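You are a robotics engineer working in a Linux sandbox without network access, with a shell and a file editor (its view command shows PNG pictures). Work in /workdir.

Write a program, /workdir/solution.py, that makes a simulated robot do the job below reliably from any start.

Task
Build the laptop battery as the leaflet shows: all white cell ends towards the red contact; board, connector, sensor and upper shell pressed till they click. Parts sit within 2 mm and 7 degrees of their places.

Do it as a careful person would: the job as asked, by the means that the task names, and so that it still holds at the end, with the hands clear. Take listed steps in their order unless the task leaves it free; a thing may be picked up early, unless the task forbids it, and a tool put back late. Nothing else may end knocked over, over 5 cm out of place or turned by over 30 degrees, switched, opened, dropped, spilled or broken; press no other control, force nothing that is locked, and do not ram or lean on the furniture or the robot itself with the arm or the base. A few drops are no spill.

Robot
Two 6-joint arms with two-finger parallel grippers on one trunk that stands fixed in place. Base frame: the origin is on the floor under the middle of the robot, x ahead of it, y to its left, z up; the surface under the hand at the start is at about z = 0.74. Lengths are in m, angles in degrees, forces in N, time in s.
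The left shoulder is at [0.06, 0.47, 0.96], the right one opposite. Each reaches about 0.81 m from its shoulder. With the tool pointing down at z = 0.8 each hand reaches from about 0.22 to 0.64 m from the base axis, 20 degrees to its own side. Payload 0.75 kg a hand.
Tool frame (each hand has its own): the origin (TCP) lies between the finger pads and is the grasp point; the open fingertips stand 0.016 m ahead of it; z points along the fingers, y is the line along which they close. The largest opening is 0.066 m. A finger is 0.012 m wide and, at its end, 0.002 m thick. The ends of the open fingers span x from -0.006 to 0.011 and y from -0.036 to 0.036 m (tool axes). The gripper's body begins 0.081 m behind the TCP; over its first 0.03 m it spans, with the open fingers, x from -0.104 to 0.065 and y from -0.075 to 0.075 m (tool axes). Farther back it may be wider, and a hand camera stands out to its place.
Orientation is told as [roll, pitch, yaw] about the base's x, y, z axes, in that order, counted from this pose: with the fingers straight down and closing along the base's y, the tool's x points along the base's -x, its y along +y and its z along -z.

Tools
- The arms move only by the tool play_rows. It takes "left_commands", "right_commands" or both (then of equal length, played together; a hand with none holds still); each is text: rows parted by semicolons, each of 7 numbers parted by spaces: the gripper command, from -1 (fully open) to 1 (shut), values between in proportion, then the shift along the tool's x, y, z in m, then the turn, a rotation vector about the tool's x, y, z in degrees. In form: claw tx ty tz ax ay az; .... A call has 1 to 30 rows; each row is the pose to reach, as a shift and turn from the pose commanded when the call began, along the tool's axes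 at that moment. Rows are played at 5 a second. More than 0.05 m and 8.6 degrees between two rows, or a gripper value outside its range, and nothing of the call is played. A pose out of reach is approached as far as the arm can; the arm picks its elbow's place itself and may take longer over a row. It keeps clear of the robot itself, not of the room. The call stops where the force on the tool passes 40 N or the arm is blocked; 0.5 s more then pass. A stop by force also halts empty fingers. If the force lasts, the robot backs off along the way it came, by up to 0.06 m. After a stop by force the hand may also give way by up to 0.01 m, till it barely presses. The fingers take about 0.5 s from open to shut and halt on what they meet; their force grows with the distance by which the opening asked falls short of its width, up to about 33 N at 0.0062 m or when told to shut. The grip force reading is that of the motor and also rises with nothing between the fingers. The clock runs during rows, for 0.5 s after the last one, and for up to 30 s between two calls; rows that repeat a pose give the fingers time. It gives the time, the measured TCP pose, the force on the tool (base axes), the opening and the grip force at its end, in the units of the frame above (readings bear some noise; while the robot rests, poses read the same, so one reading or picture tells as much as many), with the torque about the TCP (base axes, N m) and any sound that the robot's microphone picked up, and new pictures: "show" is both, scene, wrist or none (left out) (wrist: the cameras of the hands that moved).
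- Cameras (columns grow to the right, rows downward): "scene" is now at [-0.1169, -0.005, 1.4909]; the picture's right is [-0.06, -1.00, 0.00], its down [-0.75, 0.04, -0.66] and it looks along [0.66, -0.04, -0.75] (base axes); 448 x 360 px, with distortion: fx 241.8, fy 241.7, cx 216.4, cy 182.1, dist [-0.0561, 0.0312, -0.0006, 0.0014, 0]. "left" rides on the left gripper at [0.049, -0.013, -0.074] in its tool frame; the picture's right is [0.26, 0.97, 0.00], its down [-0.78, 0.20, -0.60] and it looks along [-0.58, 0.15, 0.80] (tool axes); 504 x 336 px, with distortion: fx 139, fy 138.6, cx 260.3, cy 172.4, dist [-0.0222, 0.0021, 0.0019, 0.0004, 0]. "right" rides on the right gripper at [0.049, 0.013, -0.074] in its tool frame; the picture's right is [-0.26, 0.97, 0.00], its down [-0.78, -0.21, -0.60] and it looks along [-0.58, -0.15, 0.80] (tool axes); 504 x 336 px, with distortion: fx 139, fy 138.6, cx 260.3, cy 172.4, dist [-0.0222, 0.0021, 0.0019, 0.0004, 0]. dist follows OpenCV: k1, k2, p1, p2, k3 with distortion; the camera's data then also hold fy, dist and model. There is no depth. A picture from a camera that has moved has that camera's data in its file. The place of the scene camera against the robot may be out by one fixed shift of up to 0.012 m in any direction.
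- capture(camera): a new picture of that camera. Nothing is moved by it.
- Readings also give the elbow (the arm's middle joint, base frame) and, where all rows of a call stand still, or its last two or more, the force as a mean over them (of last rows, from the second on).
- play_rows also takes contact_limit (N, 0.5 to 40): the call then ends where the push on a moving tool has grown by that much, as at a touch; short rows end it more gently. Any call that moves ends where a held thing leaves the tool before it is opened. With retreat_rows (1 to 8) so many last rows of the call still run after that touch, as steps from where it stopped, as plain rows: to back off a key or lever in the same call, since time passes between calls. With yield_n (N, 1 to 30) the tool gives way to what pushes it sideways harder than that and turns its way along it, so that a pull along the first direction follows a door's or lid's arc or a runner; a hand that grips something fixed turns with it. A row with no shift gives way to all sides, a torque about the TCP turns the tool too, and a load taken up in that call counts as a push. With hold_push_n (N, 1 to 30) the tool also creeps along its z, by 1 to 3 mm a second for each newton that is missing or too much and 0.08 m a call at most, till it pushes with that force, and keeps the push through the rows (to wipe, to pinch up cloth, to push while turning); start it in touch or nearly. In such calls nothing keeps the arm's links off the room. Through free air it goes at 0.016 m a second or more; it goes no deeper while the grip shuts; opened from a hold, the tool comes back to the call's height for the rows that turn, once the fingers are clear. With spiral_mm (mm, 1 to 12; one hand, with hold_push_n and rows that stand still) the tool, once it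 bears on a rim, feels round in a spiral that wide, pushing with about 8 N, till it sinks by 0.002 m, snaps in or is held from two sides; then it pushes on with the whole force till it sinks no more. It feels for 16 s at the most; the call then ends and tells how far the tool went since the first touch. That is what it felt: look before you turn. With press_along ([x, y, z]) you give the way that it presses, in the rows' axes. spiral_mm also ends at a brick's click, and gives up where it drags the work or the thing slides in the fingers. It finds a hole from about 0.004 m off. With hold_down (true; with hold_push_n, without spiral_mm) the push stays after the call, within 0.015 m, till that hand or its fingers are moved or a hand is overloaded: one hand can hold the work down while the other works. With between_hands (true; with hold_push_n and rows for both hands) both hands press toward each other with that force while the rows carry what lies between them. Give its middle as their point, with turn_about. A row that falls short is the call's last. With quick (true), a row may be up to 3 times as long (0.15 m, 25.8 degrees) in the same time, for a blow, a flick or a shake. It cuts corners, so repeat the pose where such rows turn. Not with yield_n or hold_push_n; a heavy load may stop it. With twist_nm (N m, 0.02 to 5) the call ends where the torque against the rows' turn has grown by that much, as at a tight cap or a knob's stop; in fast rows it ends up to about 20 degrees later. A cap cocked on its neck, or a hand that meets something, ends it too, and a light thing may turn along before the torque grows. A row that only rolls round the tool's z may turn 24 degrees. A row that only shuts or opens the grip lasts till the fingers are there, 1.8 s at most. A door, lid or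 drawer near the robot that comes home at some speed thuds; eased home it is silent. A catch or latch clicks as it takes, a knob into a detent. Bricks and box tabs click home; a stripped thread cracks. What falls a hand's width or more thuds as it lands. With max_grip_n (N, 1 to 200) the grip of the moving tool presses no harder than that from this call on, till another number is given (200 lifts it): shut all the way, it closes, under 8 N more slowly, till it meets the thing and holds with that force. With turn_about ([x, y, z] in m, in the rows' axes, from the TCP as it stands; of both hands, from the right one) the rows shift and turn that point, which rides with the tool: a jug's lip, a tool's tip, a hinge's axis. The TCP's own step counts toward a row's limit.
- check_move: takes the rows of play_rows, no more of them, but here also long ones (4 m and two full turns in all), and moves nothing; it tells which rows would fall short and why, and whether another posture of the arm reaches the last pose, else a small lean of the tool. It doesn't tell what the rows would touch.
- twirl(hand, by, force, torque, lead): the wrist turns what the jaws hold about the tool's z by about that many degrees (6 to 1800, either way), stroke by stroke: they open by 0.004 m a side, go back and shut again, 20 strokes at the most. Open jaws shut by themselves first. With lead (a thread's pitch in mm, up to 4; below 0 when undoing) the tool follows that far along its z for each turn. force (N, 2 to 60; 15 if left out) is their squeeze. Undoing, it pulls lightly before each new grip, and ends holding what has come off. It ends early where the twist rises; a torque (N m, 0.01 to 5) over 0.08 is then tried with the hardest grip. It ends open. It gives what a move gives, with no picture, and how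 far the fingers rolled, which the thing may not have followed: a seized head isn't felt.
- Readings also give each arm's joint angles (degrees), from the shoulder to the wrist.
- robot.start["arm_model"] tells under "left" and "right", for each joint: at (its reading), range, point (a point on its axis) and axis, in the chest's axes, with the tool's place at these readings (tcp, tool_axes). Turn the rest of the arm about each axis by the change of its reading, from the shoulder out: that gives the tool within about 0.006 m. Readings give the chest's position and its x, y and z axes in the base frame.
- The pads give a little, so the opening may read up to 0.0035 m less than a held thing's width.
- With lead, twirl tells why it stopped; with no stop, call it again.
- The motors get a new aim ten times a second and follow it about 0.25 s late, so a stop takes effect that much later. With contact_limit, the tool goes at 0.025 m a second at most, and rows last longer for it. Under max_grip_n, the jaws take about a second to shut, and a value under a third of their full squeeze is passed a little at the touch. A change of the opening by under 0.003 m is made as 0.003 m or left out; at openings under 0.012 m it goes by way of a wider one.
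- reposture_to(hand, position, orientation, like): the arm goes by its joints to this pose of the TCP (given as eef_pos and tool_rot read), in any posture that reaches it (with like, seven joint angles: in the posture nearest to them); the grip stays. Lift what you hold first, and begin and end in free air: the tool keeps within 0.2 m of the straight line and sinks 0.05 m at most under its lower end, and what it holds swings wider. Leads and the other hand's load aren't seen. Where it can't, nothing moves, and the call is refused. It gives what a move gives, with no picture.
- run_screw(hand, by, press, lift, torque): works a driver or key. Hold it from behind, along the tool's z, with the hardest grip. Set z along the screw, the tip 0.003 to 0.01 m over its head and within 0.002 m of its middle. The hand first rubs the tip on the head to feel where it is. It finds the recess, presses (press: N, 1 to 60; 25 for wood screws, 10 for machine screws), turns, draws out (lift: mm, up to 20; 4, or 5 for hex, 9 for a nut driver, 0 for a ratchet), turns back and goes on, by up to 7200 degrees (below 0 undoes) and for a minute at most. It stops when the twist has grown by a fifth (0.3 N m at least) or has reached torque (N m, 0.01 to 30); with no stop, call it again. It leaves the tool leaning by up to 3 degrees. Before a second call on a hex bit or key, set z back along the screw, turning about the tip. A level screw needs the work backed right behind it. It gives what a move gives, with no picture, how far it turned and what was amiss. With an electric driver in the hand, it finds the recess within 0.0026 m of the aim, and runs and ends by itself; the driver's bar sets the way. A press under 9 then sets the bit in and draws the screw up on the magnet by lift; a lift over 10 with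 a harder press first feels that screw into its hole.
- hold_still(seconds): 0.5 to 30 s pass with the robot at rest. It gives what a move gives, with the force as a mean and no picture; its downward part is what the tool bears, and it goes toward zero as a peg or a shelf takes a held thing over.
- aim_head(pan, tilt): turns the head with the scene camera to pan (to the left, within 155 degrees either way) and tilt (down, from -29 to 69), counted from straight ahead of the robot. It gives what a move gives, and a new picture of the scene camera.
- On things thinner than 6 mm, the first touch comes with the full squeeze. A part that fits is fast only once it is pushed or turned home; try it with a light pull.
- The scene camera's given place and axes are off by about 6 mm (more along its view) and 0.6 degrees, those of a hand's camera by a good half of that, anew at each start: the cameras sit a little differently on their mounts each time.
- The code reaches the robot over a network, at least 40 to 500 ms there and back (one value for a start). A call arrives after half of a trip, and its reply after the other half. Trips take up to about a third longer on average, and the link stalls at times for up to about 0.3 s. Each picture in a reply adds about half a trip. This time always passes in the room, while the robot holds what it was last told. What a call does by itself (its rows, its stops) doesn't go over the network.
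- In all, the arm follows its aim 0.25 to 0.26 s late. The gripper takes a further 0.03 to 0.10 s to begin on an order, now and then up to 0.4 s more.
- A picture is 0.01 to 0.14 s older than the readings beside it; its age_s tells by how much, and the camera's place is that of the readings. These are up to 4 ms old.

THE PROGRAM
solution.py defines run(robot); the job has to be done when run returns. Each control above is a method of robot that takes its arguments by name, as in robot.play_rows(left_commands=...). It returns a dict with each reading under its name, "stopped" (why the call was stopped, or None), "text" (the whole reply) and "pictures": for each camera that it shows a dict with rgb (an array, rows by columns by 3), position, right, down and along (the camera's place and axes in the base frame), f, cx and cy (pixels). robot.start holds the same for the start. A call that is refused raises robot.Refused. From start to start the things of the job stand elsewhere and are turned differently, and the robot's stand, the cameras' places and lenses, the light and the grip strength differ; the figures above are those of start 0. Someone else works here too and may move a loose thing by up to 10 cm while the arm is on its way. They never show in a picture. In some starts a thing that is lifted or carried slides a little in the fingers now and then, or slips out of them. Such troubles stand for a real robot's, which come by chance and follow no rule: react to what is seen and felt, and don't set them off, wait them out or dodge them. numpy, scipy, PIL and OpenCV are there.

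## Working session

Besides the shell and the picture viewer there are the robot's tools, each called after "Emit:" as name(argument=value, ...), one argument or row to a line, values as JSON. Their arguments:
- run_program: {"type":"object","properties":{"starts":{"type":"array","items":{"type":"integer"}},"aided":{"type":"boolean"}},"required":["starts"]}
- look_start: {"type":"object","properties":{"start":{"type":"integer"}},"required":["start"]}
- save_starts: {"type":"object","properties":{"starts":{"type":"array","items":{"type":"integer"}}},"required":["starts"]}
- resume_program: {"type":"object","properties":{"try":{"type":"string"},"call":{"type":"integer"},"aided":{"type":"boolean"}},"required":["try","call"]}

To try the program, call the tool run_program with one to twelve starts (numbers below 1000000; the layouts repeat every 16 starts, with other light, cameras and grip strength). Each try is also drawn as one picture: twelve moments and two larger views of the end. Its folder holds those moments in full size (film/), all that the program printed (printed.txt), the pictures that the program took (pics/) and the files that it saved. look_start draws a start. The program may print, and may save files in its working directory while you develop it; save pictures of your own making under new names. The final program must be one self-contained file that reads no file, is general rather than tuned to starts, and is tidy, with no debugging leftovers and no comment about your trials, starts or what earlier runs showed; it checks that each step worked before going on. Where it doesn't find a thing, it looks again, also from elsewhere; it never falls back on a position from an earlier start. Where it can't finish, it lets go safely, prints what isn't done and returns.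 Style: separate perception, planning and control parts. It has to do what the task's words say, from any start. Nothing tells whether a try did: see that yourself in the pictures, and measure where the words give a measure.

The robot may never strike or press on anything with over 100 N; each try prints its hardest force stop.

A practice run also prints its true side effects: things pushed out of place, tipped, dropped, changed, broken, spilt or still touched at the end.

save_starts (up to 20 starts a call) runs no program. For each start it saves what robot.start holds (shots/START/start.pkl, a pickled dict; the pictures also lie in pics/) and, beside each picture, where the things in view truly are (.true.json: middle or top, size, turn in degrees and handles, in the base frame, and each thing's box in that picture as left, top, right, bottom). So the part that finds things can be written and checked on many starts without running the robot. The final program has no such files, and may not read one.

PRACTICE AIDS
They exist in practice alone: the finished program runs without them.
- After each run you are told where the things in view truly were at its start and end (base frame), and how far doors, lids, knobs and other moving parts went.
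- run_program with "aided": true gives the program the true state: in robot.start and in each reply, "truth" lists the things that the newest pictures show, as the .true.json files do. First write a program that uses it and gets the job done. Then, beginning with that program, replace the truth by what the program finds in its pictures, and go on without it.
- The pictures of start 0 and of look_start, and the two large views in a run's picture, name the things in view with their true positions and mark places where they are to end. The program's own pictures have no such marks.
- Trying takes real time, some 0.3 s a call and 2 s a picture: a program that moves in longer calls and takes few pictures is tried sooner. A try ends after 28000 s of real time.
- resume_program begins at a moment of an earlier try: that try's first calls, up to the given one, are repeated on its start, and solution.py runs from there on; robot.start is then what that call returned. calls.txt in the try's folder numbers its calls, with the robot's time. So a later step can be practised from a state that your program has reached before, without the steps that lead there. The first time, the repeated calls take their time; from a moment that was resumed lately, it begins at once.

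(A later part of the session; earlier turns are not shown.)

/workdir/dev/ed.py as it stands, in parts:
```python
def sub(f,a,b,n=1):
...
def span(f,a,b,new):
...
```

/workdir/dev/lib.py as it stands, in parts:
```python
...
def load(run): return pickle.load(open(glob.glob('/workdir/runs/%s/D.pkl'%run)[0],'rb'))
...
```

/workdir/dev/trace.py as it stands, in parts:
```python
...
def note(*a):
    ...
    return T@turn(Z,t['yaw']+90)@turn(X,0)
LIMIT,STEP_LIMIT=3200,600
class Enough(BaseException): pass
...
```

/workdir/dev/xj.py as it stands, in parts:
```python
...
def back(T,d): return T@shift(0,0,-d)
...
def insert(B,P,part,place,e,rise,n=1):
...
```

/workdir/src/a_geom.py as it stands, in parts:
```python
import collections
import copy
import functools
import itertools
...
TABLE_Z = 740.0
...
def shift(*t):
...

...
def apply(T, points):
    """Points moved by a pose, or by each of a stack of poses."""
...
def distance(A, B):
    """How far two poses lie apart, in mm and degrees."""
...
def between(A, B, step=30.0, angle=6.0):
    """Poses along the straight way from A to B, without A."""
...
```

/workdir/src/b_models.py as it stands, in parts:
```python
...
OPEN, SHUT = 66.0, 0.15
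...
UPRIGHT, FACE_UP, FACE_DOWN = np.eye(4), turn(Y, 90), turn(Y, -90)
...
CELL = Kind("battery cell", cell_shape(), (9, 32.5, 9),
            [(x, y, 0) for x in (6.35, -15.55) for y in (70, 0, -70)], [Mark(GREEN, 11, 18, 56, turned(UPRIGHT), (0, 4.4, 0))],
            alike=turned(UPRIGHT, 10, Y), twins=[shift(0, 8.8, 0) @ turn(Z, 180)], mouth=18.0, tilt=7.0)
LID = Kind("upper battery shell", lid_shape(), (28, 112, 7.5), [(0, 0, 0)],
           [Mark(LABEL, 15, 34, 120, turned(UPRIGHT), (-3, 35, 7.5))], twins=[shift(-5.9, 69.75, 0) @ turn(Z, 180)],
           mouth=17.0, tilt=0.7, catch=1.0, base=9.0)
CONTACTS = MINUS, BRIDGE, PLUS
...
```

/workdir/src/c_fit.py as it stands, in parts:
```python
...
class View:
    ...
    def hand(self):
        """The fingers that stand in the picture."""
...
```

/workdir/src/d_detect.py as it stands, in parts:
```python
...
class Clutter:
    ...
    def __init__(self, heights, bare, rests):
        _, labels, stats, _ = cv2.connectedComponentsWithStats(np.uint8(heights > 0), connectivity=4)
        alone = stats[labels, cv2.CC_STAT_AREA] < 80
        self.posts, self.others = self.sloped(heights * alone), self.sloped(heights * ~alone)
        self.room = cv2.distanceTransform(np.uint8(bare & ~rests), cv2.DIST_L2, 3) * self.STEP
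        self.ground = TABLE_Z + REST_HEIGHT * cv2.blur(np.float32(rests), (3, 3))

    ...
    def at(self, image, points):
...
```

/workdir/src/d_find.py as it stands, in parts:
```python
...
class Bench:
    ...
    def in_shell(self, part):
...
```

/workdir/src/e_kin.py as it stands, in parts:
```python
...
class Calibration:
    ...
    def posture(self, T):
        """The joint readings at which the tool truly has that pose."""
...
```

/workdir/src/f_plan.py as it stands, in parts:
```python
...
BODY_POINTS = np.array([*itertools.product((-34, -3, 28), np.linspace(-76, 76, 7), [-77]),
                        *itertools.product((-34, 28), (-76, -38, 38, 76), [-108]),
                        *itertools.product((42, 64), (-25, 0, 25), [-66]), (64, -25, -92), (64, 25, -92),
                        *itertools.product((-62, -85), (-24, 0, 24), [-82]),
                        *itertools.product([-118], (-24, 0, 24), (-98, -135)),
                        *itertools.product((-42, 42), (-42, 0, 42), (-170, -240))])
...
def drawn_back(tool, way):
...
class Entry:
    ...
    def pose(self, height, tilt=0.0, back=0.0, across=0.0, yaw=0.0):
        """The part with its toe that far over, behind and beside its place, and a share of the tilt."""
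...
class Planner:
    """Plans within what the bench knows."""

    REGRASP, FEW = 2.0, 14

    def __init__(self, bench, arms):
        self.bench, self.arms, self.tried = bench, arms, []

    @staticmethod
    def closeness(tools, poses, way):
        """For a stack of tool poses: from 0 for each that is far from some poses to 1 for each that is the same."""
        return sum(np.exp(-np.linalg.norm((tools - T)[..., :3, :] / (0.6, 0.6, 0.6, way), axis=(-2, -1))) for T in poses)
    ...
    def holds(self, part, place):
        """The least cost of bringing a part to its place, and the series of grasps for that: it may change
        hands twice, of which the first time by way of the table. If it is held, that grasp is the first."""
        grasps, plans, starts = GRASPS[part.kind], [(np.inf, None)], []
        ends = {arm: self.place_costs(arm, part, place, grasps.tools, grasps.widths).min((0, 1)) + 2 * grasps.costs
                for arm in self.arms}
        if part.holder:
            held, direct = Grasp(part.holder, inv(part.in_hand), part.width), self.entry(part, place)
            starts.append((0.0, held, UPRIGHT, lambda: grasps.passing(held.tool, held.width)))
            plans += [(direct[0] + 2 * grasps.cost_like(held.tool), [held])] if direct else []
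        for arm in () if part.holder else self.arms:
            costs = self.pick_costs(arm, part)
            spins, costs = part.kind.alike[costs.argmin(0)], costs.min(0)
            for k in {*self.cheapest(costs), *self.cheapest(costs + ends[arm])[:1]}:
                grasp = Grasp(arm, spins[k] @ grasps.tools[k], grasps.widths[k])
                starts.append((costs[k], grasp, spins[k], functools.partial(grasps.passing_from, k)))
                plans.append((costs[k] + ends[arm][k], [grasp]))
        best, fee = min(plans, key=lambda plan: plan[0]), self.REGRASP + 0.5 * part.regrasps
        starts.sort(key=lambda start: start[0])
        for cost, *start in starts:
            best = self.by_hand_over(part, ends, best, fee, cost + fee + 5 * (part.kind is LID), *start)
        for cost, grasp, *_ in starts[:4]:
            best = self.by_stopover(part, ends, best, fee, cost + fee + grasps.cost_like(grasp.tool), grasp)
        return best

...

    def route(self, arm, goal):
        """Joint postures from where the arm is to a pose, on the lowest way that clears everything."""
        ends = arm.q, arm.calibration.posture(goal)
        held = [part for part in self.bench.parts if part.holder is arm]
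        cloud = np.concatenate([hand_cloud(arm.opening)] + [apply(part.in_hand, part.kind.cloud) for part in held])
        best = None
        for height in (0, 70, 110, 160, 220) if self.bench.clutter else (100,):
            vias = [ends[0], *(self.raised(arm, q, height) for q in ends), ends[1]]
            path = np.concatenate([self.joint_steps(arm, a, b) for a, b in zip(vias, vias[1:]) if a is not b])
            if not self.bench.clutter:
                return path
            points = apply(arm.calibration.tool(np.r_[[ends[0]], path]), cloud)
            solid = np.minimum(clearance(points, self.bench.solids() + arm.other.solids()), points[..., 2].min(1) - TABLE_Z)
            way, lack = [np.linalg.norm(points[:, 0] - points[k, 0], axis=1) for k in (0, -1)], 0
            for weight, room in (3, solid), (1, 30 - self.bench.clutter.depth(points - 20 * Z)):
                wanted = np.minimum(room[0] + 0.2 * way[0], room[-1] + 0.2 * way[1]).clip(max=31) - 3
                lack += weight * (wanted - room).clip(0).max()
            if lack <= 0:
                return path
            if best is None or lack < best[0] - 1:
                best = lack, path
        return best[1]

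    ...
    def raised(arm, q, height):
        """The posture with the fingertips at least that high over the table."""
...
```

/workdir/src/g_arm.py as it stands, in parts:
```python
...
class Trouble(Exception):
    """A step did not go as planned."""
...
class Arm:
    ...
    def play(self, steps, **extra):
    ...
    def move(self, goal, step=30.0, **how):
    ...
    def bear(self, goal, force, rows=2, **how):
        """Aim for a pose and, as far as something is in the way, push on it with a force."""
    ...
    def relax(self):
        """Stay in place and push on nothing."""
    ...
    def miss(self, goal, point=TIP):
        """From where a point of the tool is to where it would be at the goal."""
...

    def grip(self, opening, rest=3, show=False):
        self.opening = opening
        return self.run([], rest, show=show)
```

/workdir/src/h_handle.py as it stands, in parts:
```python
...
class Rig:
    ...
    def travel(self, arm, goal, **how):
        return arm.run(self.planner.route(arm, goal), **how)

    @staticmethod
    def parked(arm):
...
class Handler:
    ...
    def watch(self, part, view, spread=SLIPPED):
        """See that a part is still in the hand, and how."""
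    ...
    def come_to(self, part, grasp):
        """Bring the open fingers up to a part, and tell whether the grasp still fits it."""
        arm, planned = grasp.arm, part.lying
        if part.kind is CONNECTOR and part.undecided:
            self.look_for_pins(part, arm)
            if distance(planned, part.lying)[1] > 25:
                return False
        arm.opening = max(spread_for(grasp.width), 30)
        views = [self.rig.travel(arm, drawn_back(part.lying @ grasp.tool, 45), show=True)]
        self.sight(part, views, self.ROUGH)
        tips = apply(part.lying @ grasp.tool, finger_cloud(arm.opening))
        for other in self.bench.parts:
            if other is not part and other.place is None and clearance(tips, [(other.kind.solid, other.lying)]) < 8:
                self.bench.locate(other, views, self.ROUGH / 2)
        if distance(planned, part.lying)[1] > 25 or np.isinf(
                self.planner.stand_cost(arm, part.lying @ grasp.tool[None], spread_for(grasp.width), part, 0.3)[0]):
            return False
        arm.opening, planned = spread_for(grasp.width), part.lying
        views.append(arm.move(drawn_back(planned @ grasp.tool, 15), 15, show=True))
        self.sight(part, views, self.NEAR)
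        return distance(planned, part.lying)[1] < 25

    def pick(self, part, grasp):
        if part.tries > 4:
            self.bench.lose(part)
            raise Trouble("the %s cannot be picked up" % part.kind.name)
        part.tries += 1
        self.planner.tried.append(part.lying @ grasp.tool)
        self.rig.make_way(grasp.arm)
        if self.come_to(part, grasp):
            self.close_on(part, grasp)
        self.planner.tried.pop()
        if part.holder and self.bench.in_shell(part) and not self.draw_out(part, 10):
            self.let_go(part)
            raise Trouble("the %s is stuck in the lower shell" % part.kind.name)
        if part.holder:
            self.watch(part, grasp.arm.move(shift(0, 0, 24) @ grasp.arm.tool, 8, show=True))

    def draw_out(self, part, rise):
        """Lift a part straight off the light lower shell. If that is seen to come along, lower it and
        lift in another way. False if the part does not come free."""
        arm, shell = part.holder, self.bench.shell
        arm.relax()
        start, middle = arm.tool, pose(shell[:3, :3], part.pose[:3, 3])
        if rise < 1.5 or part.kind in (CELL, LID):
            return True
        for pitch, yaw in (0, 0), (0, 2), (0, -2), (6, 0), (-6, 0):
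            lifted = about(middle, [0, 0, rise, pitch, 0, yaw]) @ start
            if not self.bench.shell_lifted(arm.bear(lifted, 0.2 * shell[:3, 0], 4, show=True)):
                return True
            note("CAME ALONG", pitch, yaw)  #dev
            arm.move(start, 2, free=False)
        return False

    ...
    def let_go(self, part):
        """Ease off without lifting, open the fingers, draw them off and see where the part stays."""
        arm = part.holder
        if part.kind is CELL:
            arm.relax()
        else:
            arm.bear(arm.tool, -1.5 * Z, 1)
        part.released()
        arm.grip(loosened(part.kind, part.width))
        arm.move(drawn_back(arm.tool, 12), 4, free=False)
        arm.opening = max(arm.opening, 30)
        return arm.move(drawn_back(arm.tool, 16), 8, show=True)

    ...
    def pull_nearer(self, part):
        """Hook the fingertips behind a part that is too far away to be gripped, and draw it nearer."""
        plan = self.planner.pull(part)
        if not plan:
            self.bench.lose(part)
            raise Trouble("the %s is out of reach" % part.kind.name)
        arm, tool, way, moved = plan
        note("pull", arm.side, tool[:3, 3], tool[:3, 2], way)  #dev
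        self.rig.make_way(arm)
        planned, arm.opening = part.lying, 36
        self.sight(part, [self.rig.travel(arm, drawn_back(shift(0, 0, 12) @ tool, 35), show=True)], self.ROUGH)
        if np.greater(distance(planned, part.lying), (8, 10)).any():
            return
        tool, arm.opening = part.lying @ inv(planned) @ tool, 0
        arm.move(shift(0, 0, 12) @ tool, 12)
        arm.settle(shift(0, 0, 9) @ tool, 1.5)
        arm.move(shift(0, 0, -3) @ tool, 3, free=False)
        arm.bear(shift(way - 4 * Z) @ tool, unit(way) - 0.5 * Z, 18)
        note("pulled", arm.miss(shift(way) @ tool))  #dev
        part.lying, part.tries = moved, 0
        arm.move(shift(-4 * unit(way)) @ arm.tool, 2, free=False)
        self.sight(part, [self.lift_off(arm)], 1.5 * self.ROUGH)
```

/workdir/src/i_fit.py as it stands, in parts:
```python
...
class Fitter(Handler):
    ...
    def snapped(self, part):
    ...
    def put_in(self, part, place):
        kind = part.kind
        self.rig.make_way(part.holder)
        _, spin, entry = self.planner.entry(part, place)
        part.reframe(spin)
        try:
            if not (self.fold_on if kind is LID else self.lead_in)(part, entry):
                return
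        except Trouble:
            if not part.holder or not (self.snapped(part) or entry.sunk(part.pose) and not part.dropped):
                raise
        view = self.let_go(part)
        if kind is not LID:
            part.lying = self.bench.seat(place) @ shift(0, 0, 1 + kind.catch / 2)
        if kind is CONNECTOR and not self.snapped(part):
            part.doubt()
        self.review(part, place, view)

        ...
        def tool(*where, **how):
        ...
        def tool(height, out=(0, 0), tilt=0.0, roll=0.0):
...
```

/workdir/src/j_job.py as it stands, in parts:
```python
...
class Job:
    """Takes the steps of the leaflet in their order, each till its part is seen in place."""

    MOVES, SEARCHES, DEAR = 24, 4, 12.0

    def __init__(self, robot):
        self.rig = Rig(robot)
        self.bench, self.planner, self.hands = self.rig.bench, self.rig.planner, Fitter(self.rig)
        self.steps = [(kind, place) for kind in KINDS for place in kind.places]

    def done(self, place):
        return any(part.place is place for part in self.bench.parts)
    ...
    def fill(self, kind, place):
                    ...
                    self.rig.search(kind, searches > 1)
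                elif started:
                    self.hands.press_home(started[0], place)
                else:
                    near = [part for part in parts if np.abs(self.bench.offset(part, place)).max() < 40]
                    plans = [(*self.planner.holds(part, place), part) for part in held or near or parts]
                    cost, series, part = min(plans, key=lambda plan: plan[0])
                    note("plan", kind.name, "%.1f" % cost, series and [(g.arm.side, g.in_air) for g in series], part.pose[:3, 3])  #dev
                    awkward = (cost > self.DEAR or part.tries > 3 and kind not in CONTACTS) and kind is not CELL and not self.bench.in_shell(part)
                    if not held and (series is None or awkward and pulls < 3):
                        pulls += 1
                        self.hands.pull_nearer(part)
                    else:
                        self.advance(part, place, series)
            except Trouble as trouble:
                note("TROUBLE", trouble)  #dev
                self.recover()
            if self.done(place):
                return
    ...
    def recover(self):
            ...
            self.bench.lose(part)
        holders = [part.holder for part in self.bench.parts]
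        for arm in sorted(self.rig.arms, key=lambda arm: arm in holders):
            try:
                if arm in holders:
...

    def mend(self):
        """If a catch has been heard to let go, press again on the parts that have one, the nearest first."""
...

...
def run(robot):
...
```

View /workdir/v/a.png

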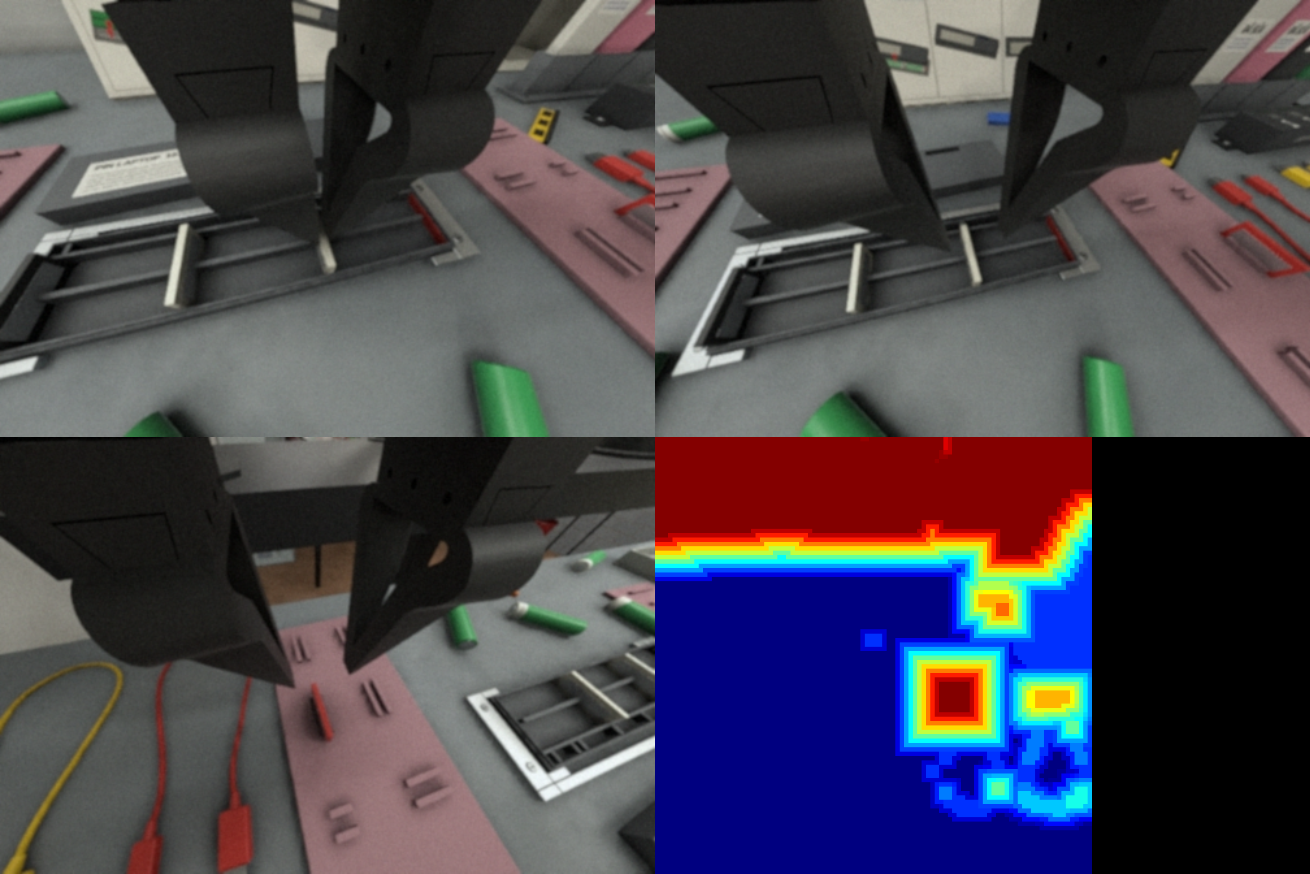

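```bash
cd /workdir && ls shots | head -40; python3 - <<'E'
import json,glob
for s in (2,4,11):
    seen={}
    for f in glob.glob('/workdir/shots/%d/pics/*.true.json'%s):
        d=json.load(open(f)); d=d['things'] if isinstance(d,dict) else d
        for t in d: seen[(t['name'],tuple(t.get('centre',t.get('top',[]))))]=t
    print('layout',s)
    for (n,c),t in sorted(seen.items()):
        if 'cell' in n or 'contact' in n: continue
        print('  ',n,c,t.get('size'),t.get('yaw'))
E
```

```text
0
1
10
11
12
13
14
15
2
3
4
5
6
7
8
9
layout 2
   connector (0.631, -0.213, 0.743) [0.034, 0.006, 0.024] -105.0
   control board (0.528, -0.418, 0.743) [0.1, 0.006, 0.018] 120.0
   heat sensor (0.304, -0.048, 0.743) [0.016, 0.006, 0.018] 49.0
   lower battery shell (0.448, -0.09, 0.746) [0.224, 0.056, 0.012] -90.0
   upper battery shell (0.533, -0.071, 0.747) [0.224, 0.056, 0.015] -86.0
layout 4
   connector (0.396, 0.191, 0.743) [0.034, 0.006, 0.024] -84.0
   control board (0.501, -0.174, 0.743) [0.1, 0.006, 0.018] 22.0
   heat sensor (0.452, -0.016, 0.749) [0.016, 0.006, 0.018] 162.0
   lower battery shell (0.448, 0.16, 0.746) [0.224, 0.056, 0.012] -90.0
   upper battery shell (0.316, 0.14, 0.747) [0.224, 0.056, 0.015] 78.0
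layout 11
   connector (0.423, 0.174, 0.743) [0.034, 0.006, 0.024] 65.0
   control board (0.645, -0.131, 0.747) [0.1, 0.006, 0.018] -139.0
   heat sensor (0.355, -0.279, 0.743) [0.016, 0.006, 0.018] -1.0
   red lead (0.402, -0.285, 0.742) None None
   upper battery shell (0.592, 0.062, 0.747) [0.224, 0.056, 0.015] -92.0
```

```bash
cd /workdir && sed -n '/^class Survey/,/^class Clutter/p' src/d_detect.py
```

```text
class Survey:
    """Pictures of the table from many places, taken together. Known bodies are left out of
    account; those of the backdrop may have something lying on them."""

    STEP = 2.5
    XS, YS = np.arange(200, 800, STEP), np.arange(-600, 600, STEP)

    def __init__(self, views, known, backdrop=()):
        self.views, self.known, self.backdrop = views, known, list(backdrop)
        self.open = [self.open_pixels(view, view.hand + known) for view in views]
        self.tones = [tones(view.rgb) for view in views]
        self.on_rest = cv2.blur(np.float32(self.plan(PINK, level(self.XS, self.YS, TABLE_Z + 6)) > 0.25), (17, 17))

    @staticmethod
    def open_pixels(view, bodies):
        """1 where a picture shows none of the bodies."""
        grid = np.stack(np.meshgrid(np.arange(1, view.width, 3), np.arange(1, view.height, 3)), -1)
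        free = np.isinf(cast(bodies, view.pose[:3, 3], view.rays(grid))[0]).reshape(grid.shape[:2])
        return cv2.resize(cv2.erode(np.float32(free), np.ones((3, 3))), (view.width, view.height))

    def sharpness(self, view, points):
        """Pixels for each square mm of table at these points."""
        rays = points - view.pose[:3, 3]
        return view.lens[0, 0] ** 2 * np.abs(rays[..., 2]) / np.linalg.norm(rays, axis=-1) ** 3

    def plan(self, colour, points):
        """How much the pictures together show a colour at a grid of points."""
        total, weight = 0.0, 0.01
        for view, seen, free in zip(self.views, self.tones, self.open):
            trust = np.minimum(self.sharpness(view, points), 0.15) * sample(view, free, points)
            total, weight = total + trust * sample(view, nearness(seen, colour), points), weight + trust
        return np.float32(total / weight)

    def marks(self, mark, count, liking):
        """The likeliest places of a mark, as poses, and how much each is on a rest."""
        points, half = level(self.XS, self.YS, TABLE_Z + mark.height), np.array([mark.width, mark.length]) / 2
        plan, yaws, scores = self.plan(mark.colour, points), np.arange(0, 180, 6), []
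        span = np.arange(-int(half[1] / self.STEP) - 8, int(half[1] / self.STEP) + 9) * self.STEP
        for yaw in yaws:
            local = apply(turn(Z, -yaw), level(span, span, 0.0))[..., :2]

            def mean(centre, size):
                box = np.clip(0.5 - (np.abs(local - centre) - size).max(-1) / self.STEP, 0, 1)
                return cv2.filter2D(plan, -1, np.float32(box / box.sum()))

            flanks = [mean(side * (half + 7) * axis, np.where(axis, 3, half)) for axis in np.eye(2) for side in (-1, 1)]
            scores.append(mean(0, half) - 0.5 * np.max(flanks, 0) - 0.6 * np.mean(flanks, 0))
        best, yaw = np.max(scores, 0), yaws[np.argmax(scores, 0)]
        best *= np.exp(3 * liking(points, self.on_rest))
        for _ in range(count):
            cell = np.unravel_index(best.argmax(), best.shape)
            spot = shift(points[cell]) @ turn(Z, yaw[cell])
            yield spot, float(self.on_rest[cell])
            best[(np.abs(apply(inv(spot), points)[..., :2]) < half * (1, 1.5) + (6, 0)).all(-1)] = -1

    def judge(self, kind, mark, spot, grounds):
        """How well the pictures' tones and edges bear out a part at a spot, and its pose."""
        point = spot[None, None, :3, 3]
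        worth = [float((self.sharpness(view, point) * sample(view, free, point))[0, 0])
                 for view, free in zip(self.views, self.open)]
        views = [self.views[k] for k in np.argsort(worth)[::-1][:3] if worth[k] > 0]
        best = -1.0, spot
        for rest, ground in itertools.product(mark.rests, grounds):
            T = spot @ rest @ shift(np.negative(mark.middle))
            T[2, 3] = TABLE_Z + ground + kind.height(T)
            shares = [likeness(view, (kind.shape, T), view.hand + self.known + self.backdrop, 6) for view in views]
            shares = [share[1] for share in shares if share]
            if shares and np.median(shares) > best[0]:
                best = np.median(shares), T
        share, T = best
        return share + 2 * (self.edges_seen(kind, T, views) - 0.15 if share > -0.5 else 0), T

    def edges_seen(self, kind, T, views):
        """How well a part's edges agree with the pictures, each of which may be a little out."""
        def place(x):
            return [(kind.shape, about(shift(T[:3, 3]), x) @ T)]

        fits = [Fit([(view, place, view.hand + self.known + self.backdrop)], (4, 4, 1.5, 0.3, 0.3, 5), reach=500.0)
                for view in views]
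        fits = [fit.search((1.6, 0.8), 300).rate(fit.outlines()) for fit in fits]
        return np.median([fit.agreement for fit in fits if fit.length] or [0.15])

    def find(self, kind, mark, count, liking):
        """Scores and poses of things that may be parts of a kind; liking(points, on_rest) adds to the score."""
        for spot, on_rest in self.marks(mark, count, liking):
            in_shell = any(shape.clearance(apply(inv(T), np.r_[spot[:2, 3], TABLE_Z])) < 0.1 for shape, T in self.backdrop)
            grounds = (FLOOR, RIM) if in_shell else (REST_HEIGHT * min(1, 2.5 * on_rest),)
            score, T = self.judge(kind, mark, spot, grounds)
            yield score + liking(spot[:3, 3], on_rest), T

    def clutter(self, parts):
        """What else is on the table. Space is free over bare table and where pictures look through
        it at bare table. That makes thin things too low, and wide ones that hide nothing too high."""
        plain = [(np.abs(seen - tones(TABLE_TONE)) < (0.09, 0.09, 0.2)).all(-1) * free
                 for seen, free in zip(self.tones, self.open)]
        pink = [np.float32(nearness(seen, PINK) > 0.3) * free for seen, free in zip(self.tones, self.open)]
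        bare = list(map(np.maximum, plain, pink))

        def share(images, height):
            points = level(Clutter.XS, Clutter.YS, TABLE_Z + height)
            shown, seen = (sum(map(sample, self.views, each, itertools.repeat(points))) for each in (images, self.open))
            return shown / (seen + 0.1)

        known = np.any([shape.clearance(apply(inv(T), level(Clutter.XS, Clutter.YS, T[2, 3]))) < 18
                        for shape, T in parts], 0)
        low = share(bare, 3) > 0.35
        standing, heights = ~low & ~known & (np.cumsum(low, 0) > 2), np.zeros(low.shape, np.float32)
        flat = cv2.erode(np.uint8(standing & (np.cumsum(low[::-1], 0)[::-1] > 12)), np.ones((15, 15)))
        flat = cv2.dilate(flat, np.ones((25, 25))) > 0
        for height in range(10, 130, 8):
            points = level(Clutter.XS, Clutter.YS, TABLE_Z + height)
            through = [cv2.erode(sample(view, image, points), np.ones((3, 3))) for view, image in zip(self.views, bare)]
            standing &= cv2.erode(share(bare, height), np.ones((3, 3))) < 0.35
            heights[standing & (np.max(through, 0) < 0.9)] = 1.2 * height + 10
            standing &= ~flat
        rests = cv2.morphologyEx(np.uint8(share(pink, REST_HEIGHT) > 0.4), cv2.MORPH_CLOSE, np.ones((9, 9))) > 0
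        return Clutter(heights, known | (share(plain, 3) > 0.45), rests)


class Clutter:
```

```bash
cd /workdir && head -30 src/a_geom.py && grep -n "def between" -A10 src/a_geom.py && python3 - <<'E'
import sys; sys.path.insert(0,'dev')
from ed import *
sub('g_arm.py','''        self.opening = opening
        return self.run([], rest, show=show)''','''        """After a stop, the fingers go first: getting free may lift the hand."""
        self.opening = opening
        if self.command is None:
            self.play([UPRIGHT] * 4)
        return self.run([], rest, show=show)''')
sub('g_arm.py','''    def grip(self, opening, rest=3, show=False):''','''    def creep(self, goal, **how):
        """Go down step by step, and give up as soon as something holds the hand back."""
        for step in between(self.tool, goal, 12):
            self.move(step, free=False)
            note("creep", self.miss(step))  #dev
            if self.miss(step)[2] < -6:
                self.mishaps.append(goal)
                raise Trouble("the %s hand has touched something" % self.side)
        return self.move(goal, **how)

    def grip(self, opening, rest=3, show=False):''')
sub('d_detect.py','''        self.room = cv2.distanceTransform''','''        self.beside = cv2.dilate(np.uint8(heights > 0), np.ones((7, 7)))
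        self.room = cv2.distanceTransform''')
sub('f_plan.py','''    def route(self, arm, goal):
        """Joint postures from where the arm is to a pose, on the lowest way that clears everything."""
''','''    def crowded(self, tool):
        """Whether the body of a low hand is over other things. They may be higher than they look."""
        clutter, body = self.bench.clutter, apply(tool, BODY_POINTS)
        return clutter and clutter.at(clutter.beside, body[body[:, 2] < TABLE_Z + self.TALL]).any()

    def route(self, arm, goal):
        """Joint postures from where the arm is to a pose, on the lowest way that clears everything."""
''')
sub('f_plan.py','REGRASP, FEW = 2.0, 14','REGRASP, FEW, TALL = 2.0, 14, 170')
sub('f_plan.py','''        best = None
        for height in (0, 70, 110, 160, 220) if self.bench.clutter else (100,):
''','''        best, heights = None, (110, 160, 220) if self.crowded(arm.tool) else (0, 70, 110, 160, 220)
        for height in heights if self.bench.clutter else (100,):
''')
sub('h_handle.py','''        return arm.run(self.planner.route(arm, goal), **how)
''','''        if not self.planner.crowded(goal):
            return arm.run(self.planner.route(arm, goal), **how)
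        above = self.planner.raised(arm, arm.calibration.posture(goal), 100)
        arm.run(self.planner.route(arm, arm.calibration.tool(above)))
        return arm.creep(goal, **how)

    def descend(self, arm, goal, **how):
        return arm.creep(goal, **how) if self.planner.crowded(goal) else arm.move(goal, 15, **how)
''')
sub('h_handle.py','views.append(arm.move(drawn_back(planned @ grasp.tool, 15), 15, show=True))','views.append(self.rig.descend(arm, drawn_back(planned @ grasp.tool, 15), show=True))')
sub('h_handle.py','arm.move(shift(0, 0, 12) @ tool, 12)','self.rig.descend(arm, shift(0, 0, 12) @ tool)')
span('h_handle.py','''        if part.holder and self.bench.in_shell(part) and not self.draw_out(part, 10):''','''    def draw_out''','''        if part.holder:
            self.lift(part)

    def lift(self, part):
        if self.bench.in_shell(part) and part.pose[2, 3] < TABLE_Z + 30 and not self.draw_out(part, 10):
            self.let_go(part)
            raise Trouble("the %s is stuck in the lower shell" % part.kind.name)
        self.watch(part, part.holder.move(shift(0, 0, 24) @ part.holder.tool, 8, show=True))

''')
sub('h_handle.py','''        if part.kind is CELL:
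            arm.relax()
        else:
            arm.bear(arm.tool, -1.5 * Z, 1)
''','''        with contextlib.suppress(Trouble):
            if part.kind is CELL:
                arm.relax()
            else:
                arm.bear(arm.tool, -1.5 * Z, 1)
''')
sub('i_fit.py','''        view = self.let_go(part)
        if kind is not LID:''','''        part.place = place if self.snapped(part) else None
        view = self.let_go(part)
        if kind is not LID:''')
sub('j_job.py','MOVES, SEARCHES, DEAR = 24, 4, 12.0','MOVES, SEARCHES, DEAR = 36, 4, 12.0')
sub('j_job.py','''                    awkward = (cost > self.DEAR or part.tries > 3 and kind not in CONTACTS) and kind is not CELL and not self.bench.in_shell(part)
                    if not held and (series is None or awkward and pulls < 3):
''','''                    awkward = cost > self.DEAR and pulls < 3 or part.tries > 3 and pulls < 6 and kind not in CONTACTS
                    if not held and (series is None or awkward and kind is not CELL and not self.bench.in_shell(part)):
''')
span('j_job.py','''        holders = [part.holder for part in self.bench.parts]''','''    def mend''','''        held = [part for part in self.bench.parts if part.holder]
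        for arm in self.rig.arms:
            if all(part.holder is not arm for part in held) and distance(arm.tool, self.rig.parked(arm))[0] > 40:
                with contextlib.suppress(Trouble):
                    arm.grip(min(arm.gap + 8, OPEN) if arm.gap > SHUT and arm.opening == 0 else arm.opening)
                    arm.move(drawn_back(arm.tool, 40), 8, free=False)
        for part in held:
            with contextlib.suppress(Trouble):
                self.hands.lift(part)

''')
sub('a_geom.py','import collections\n','import collections\nimport contextlib\n')
E
sed -i 's/LIMIT,STEP_LIMIT=3200,600/LIMIT,STEP_LIMIT=3600,900/' dev/trace.py; sed -n '/def recover/,/def mend/p' src/j_job.py
```

```text
import collections
import copy
import functools
import itertools
import re

import cv2
import numpy as np
from scipy import sparse
from scipy.sparse.linalg import splu
from scipy.spatial import ConvexHull
from scipy.spatial.transform import Rotation

# ======================================================================================
# Geometry. Lengths are in mm, angles in degrees, poses are 4 x 4 matrices.
# ======================================================================================

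X, Y, Z = np.eye(3)
TABLE_Z = 740.0


def unit(v):
    return np.asarray(v, float) / np.linalg.norm(v)


def pose(R=np.eye(3), t=(0, 0, 0)):
    T = np.eye(4)
    T[:3, :3], T[:3, 3] = R, t
    return T

70:def between(A, B, step=30.0, angle=6.0):
71-    """Poses along the straight way from A to B, without A."""
72-    v = to_vector(inv(A) @ B)
73-    count = int(max(np.linalg.norm(v[:3]) / step, np.linalg.norm(v[3:]) / angle)) + 1
74-    return [A @ from_vector(v * k / count) for k in range(1, count + 1)]
75-
76-
77-def swing(a, b):
78-    """The least turn that takes direction a to direction b."""
79-    axis = np.cross(a, b)
80-    return turn(axis / (np.linalg.norm(axis) + 1e-12), np.degrees(np.arctan2(np.linalg.norm(axis), a @ b)))
    def recover(self):
        """After trouble: notice what has been dropped, and get the hands clear of things, empty ones first."""
        for part in [part for part in self.bench.parts if part.holder and part.dropped]:
            self.bench.lose(part)
        held = [part for part in self.bench.parts if part.holder]
        for arm in self.rig.arms:
            if all(part.holder is not arm for part in held) and distance(arm.tool, self.rig.parked(arm))[0] > 40:
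                with contextlib.suppress(Trouble):
                    arm.grip(min(arm.gap + 8, OPEN) if arm.gap > SHUT and arm.opening == 0 else arm.opening)
                    arm.move(drawn_back(arm.tool, 40), 8, free=False)
        for part in held:
            with contextlib.suppress(Trouble):
                self.hands.lift(part)

    def mend(self):
```

```bash
cd /workdir && dev/save r27 && dev/build
```

```text
(no output)
```

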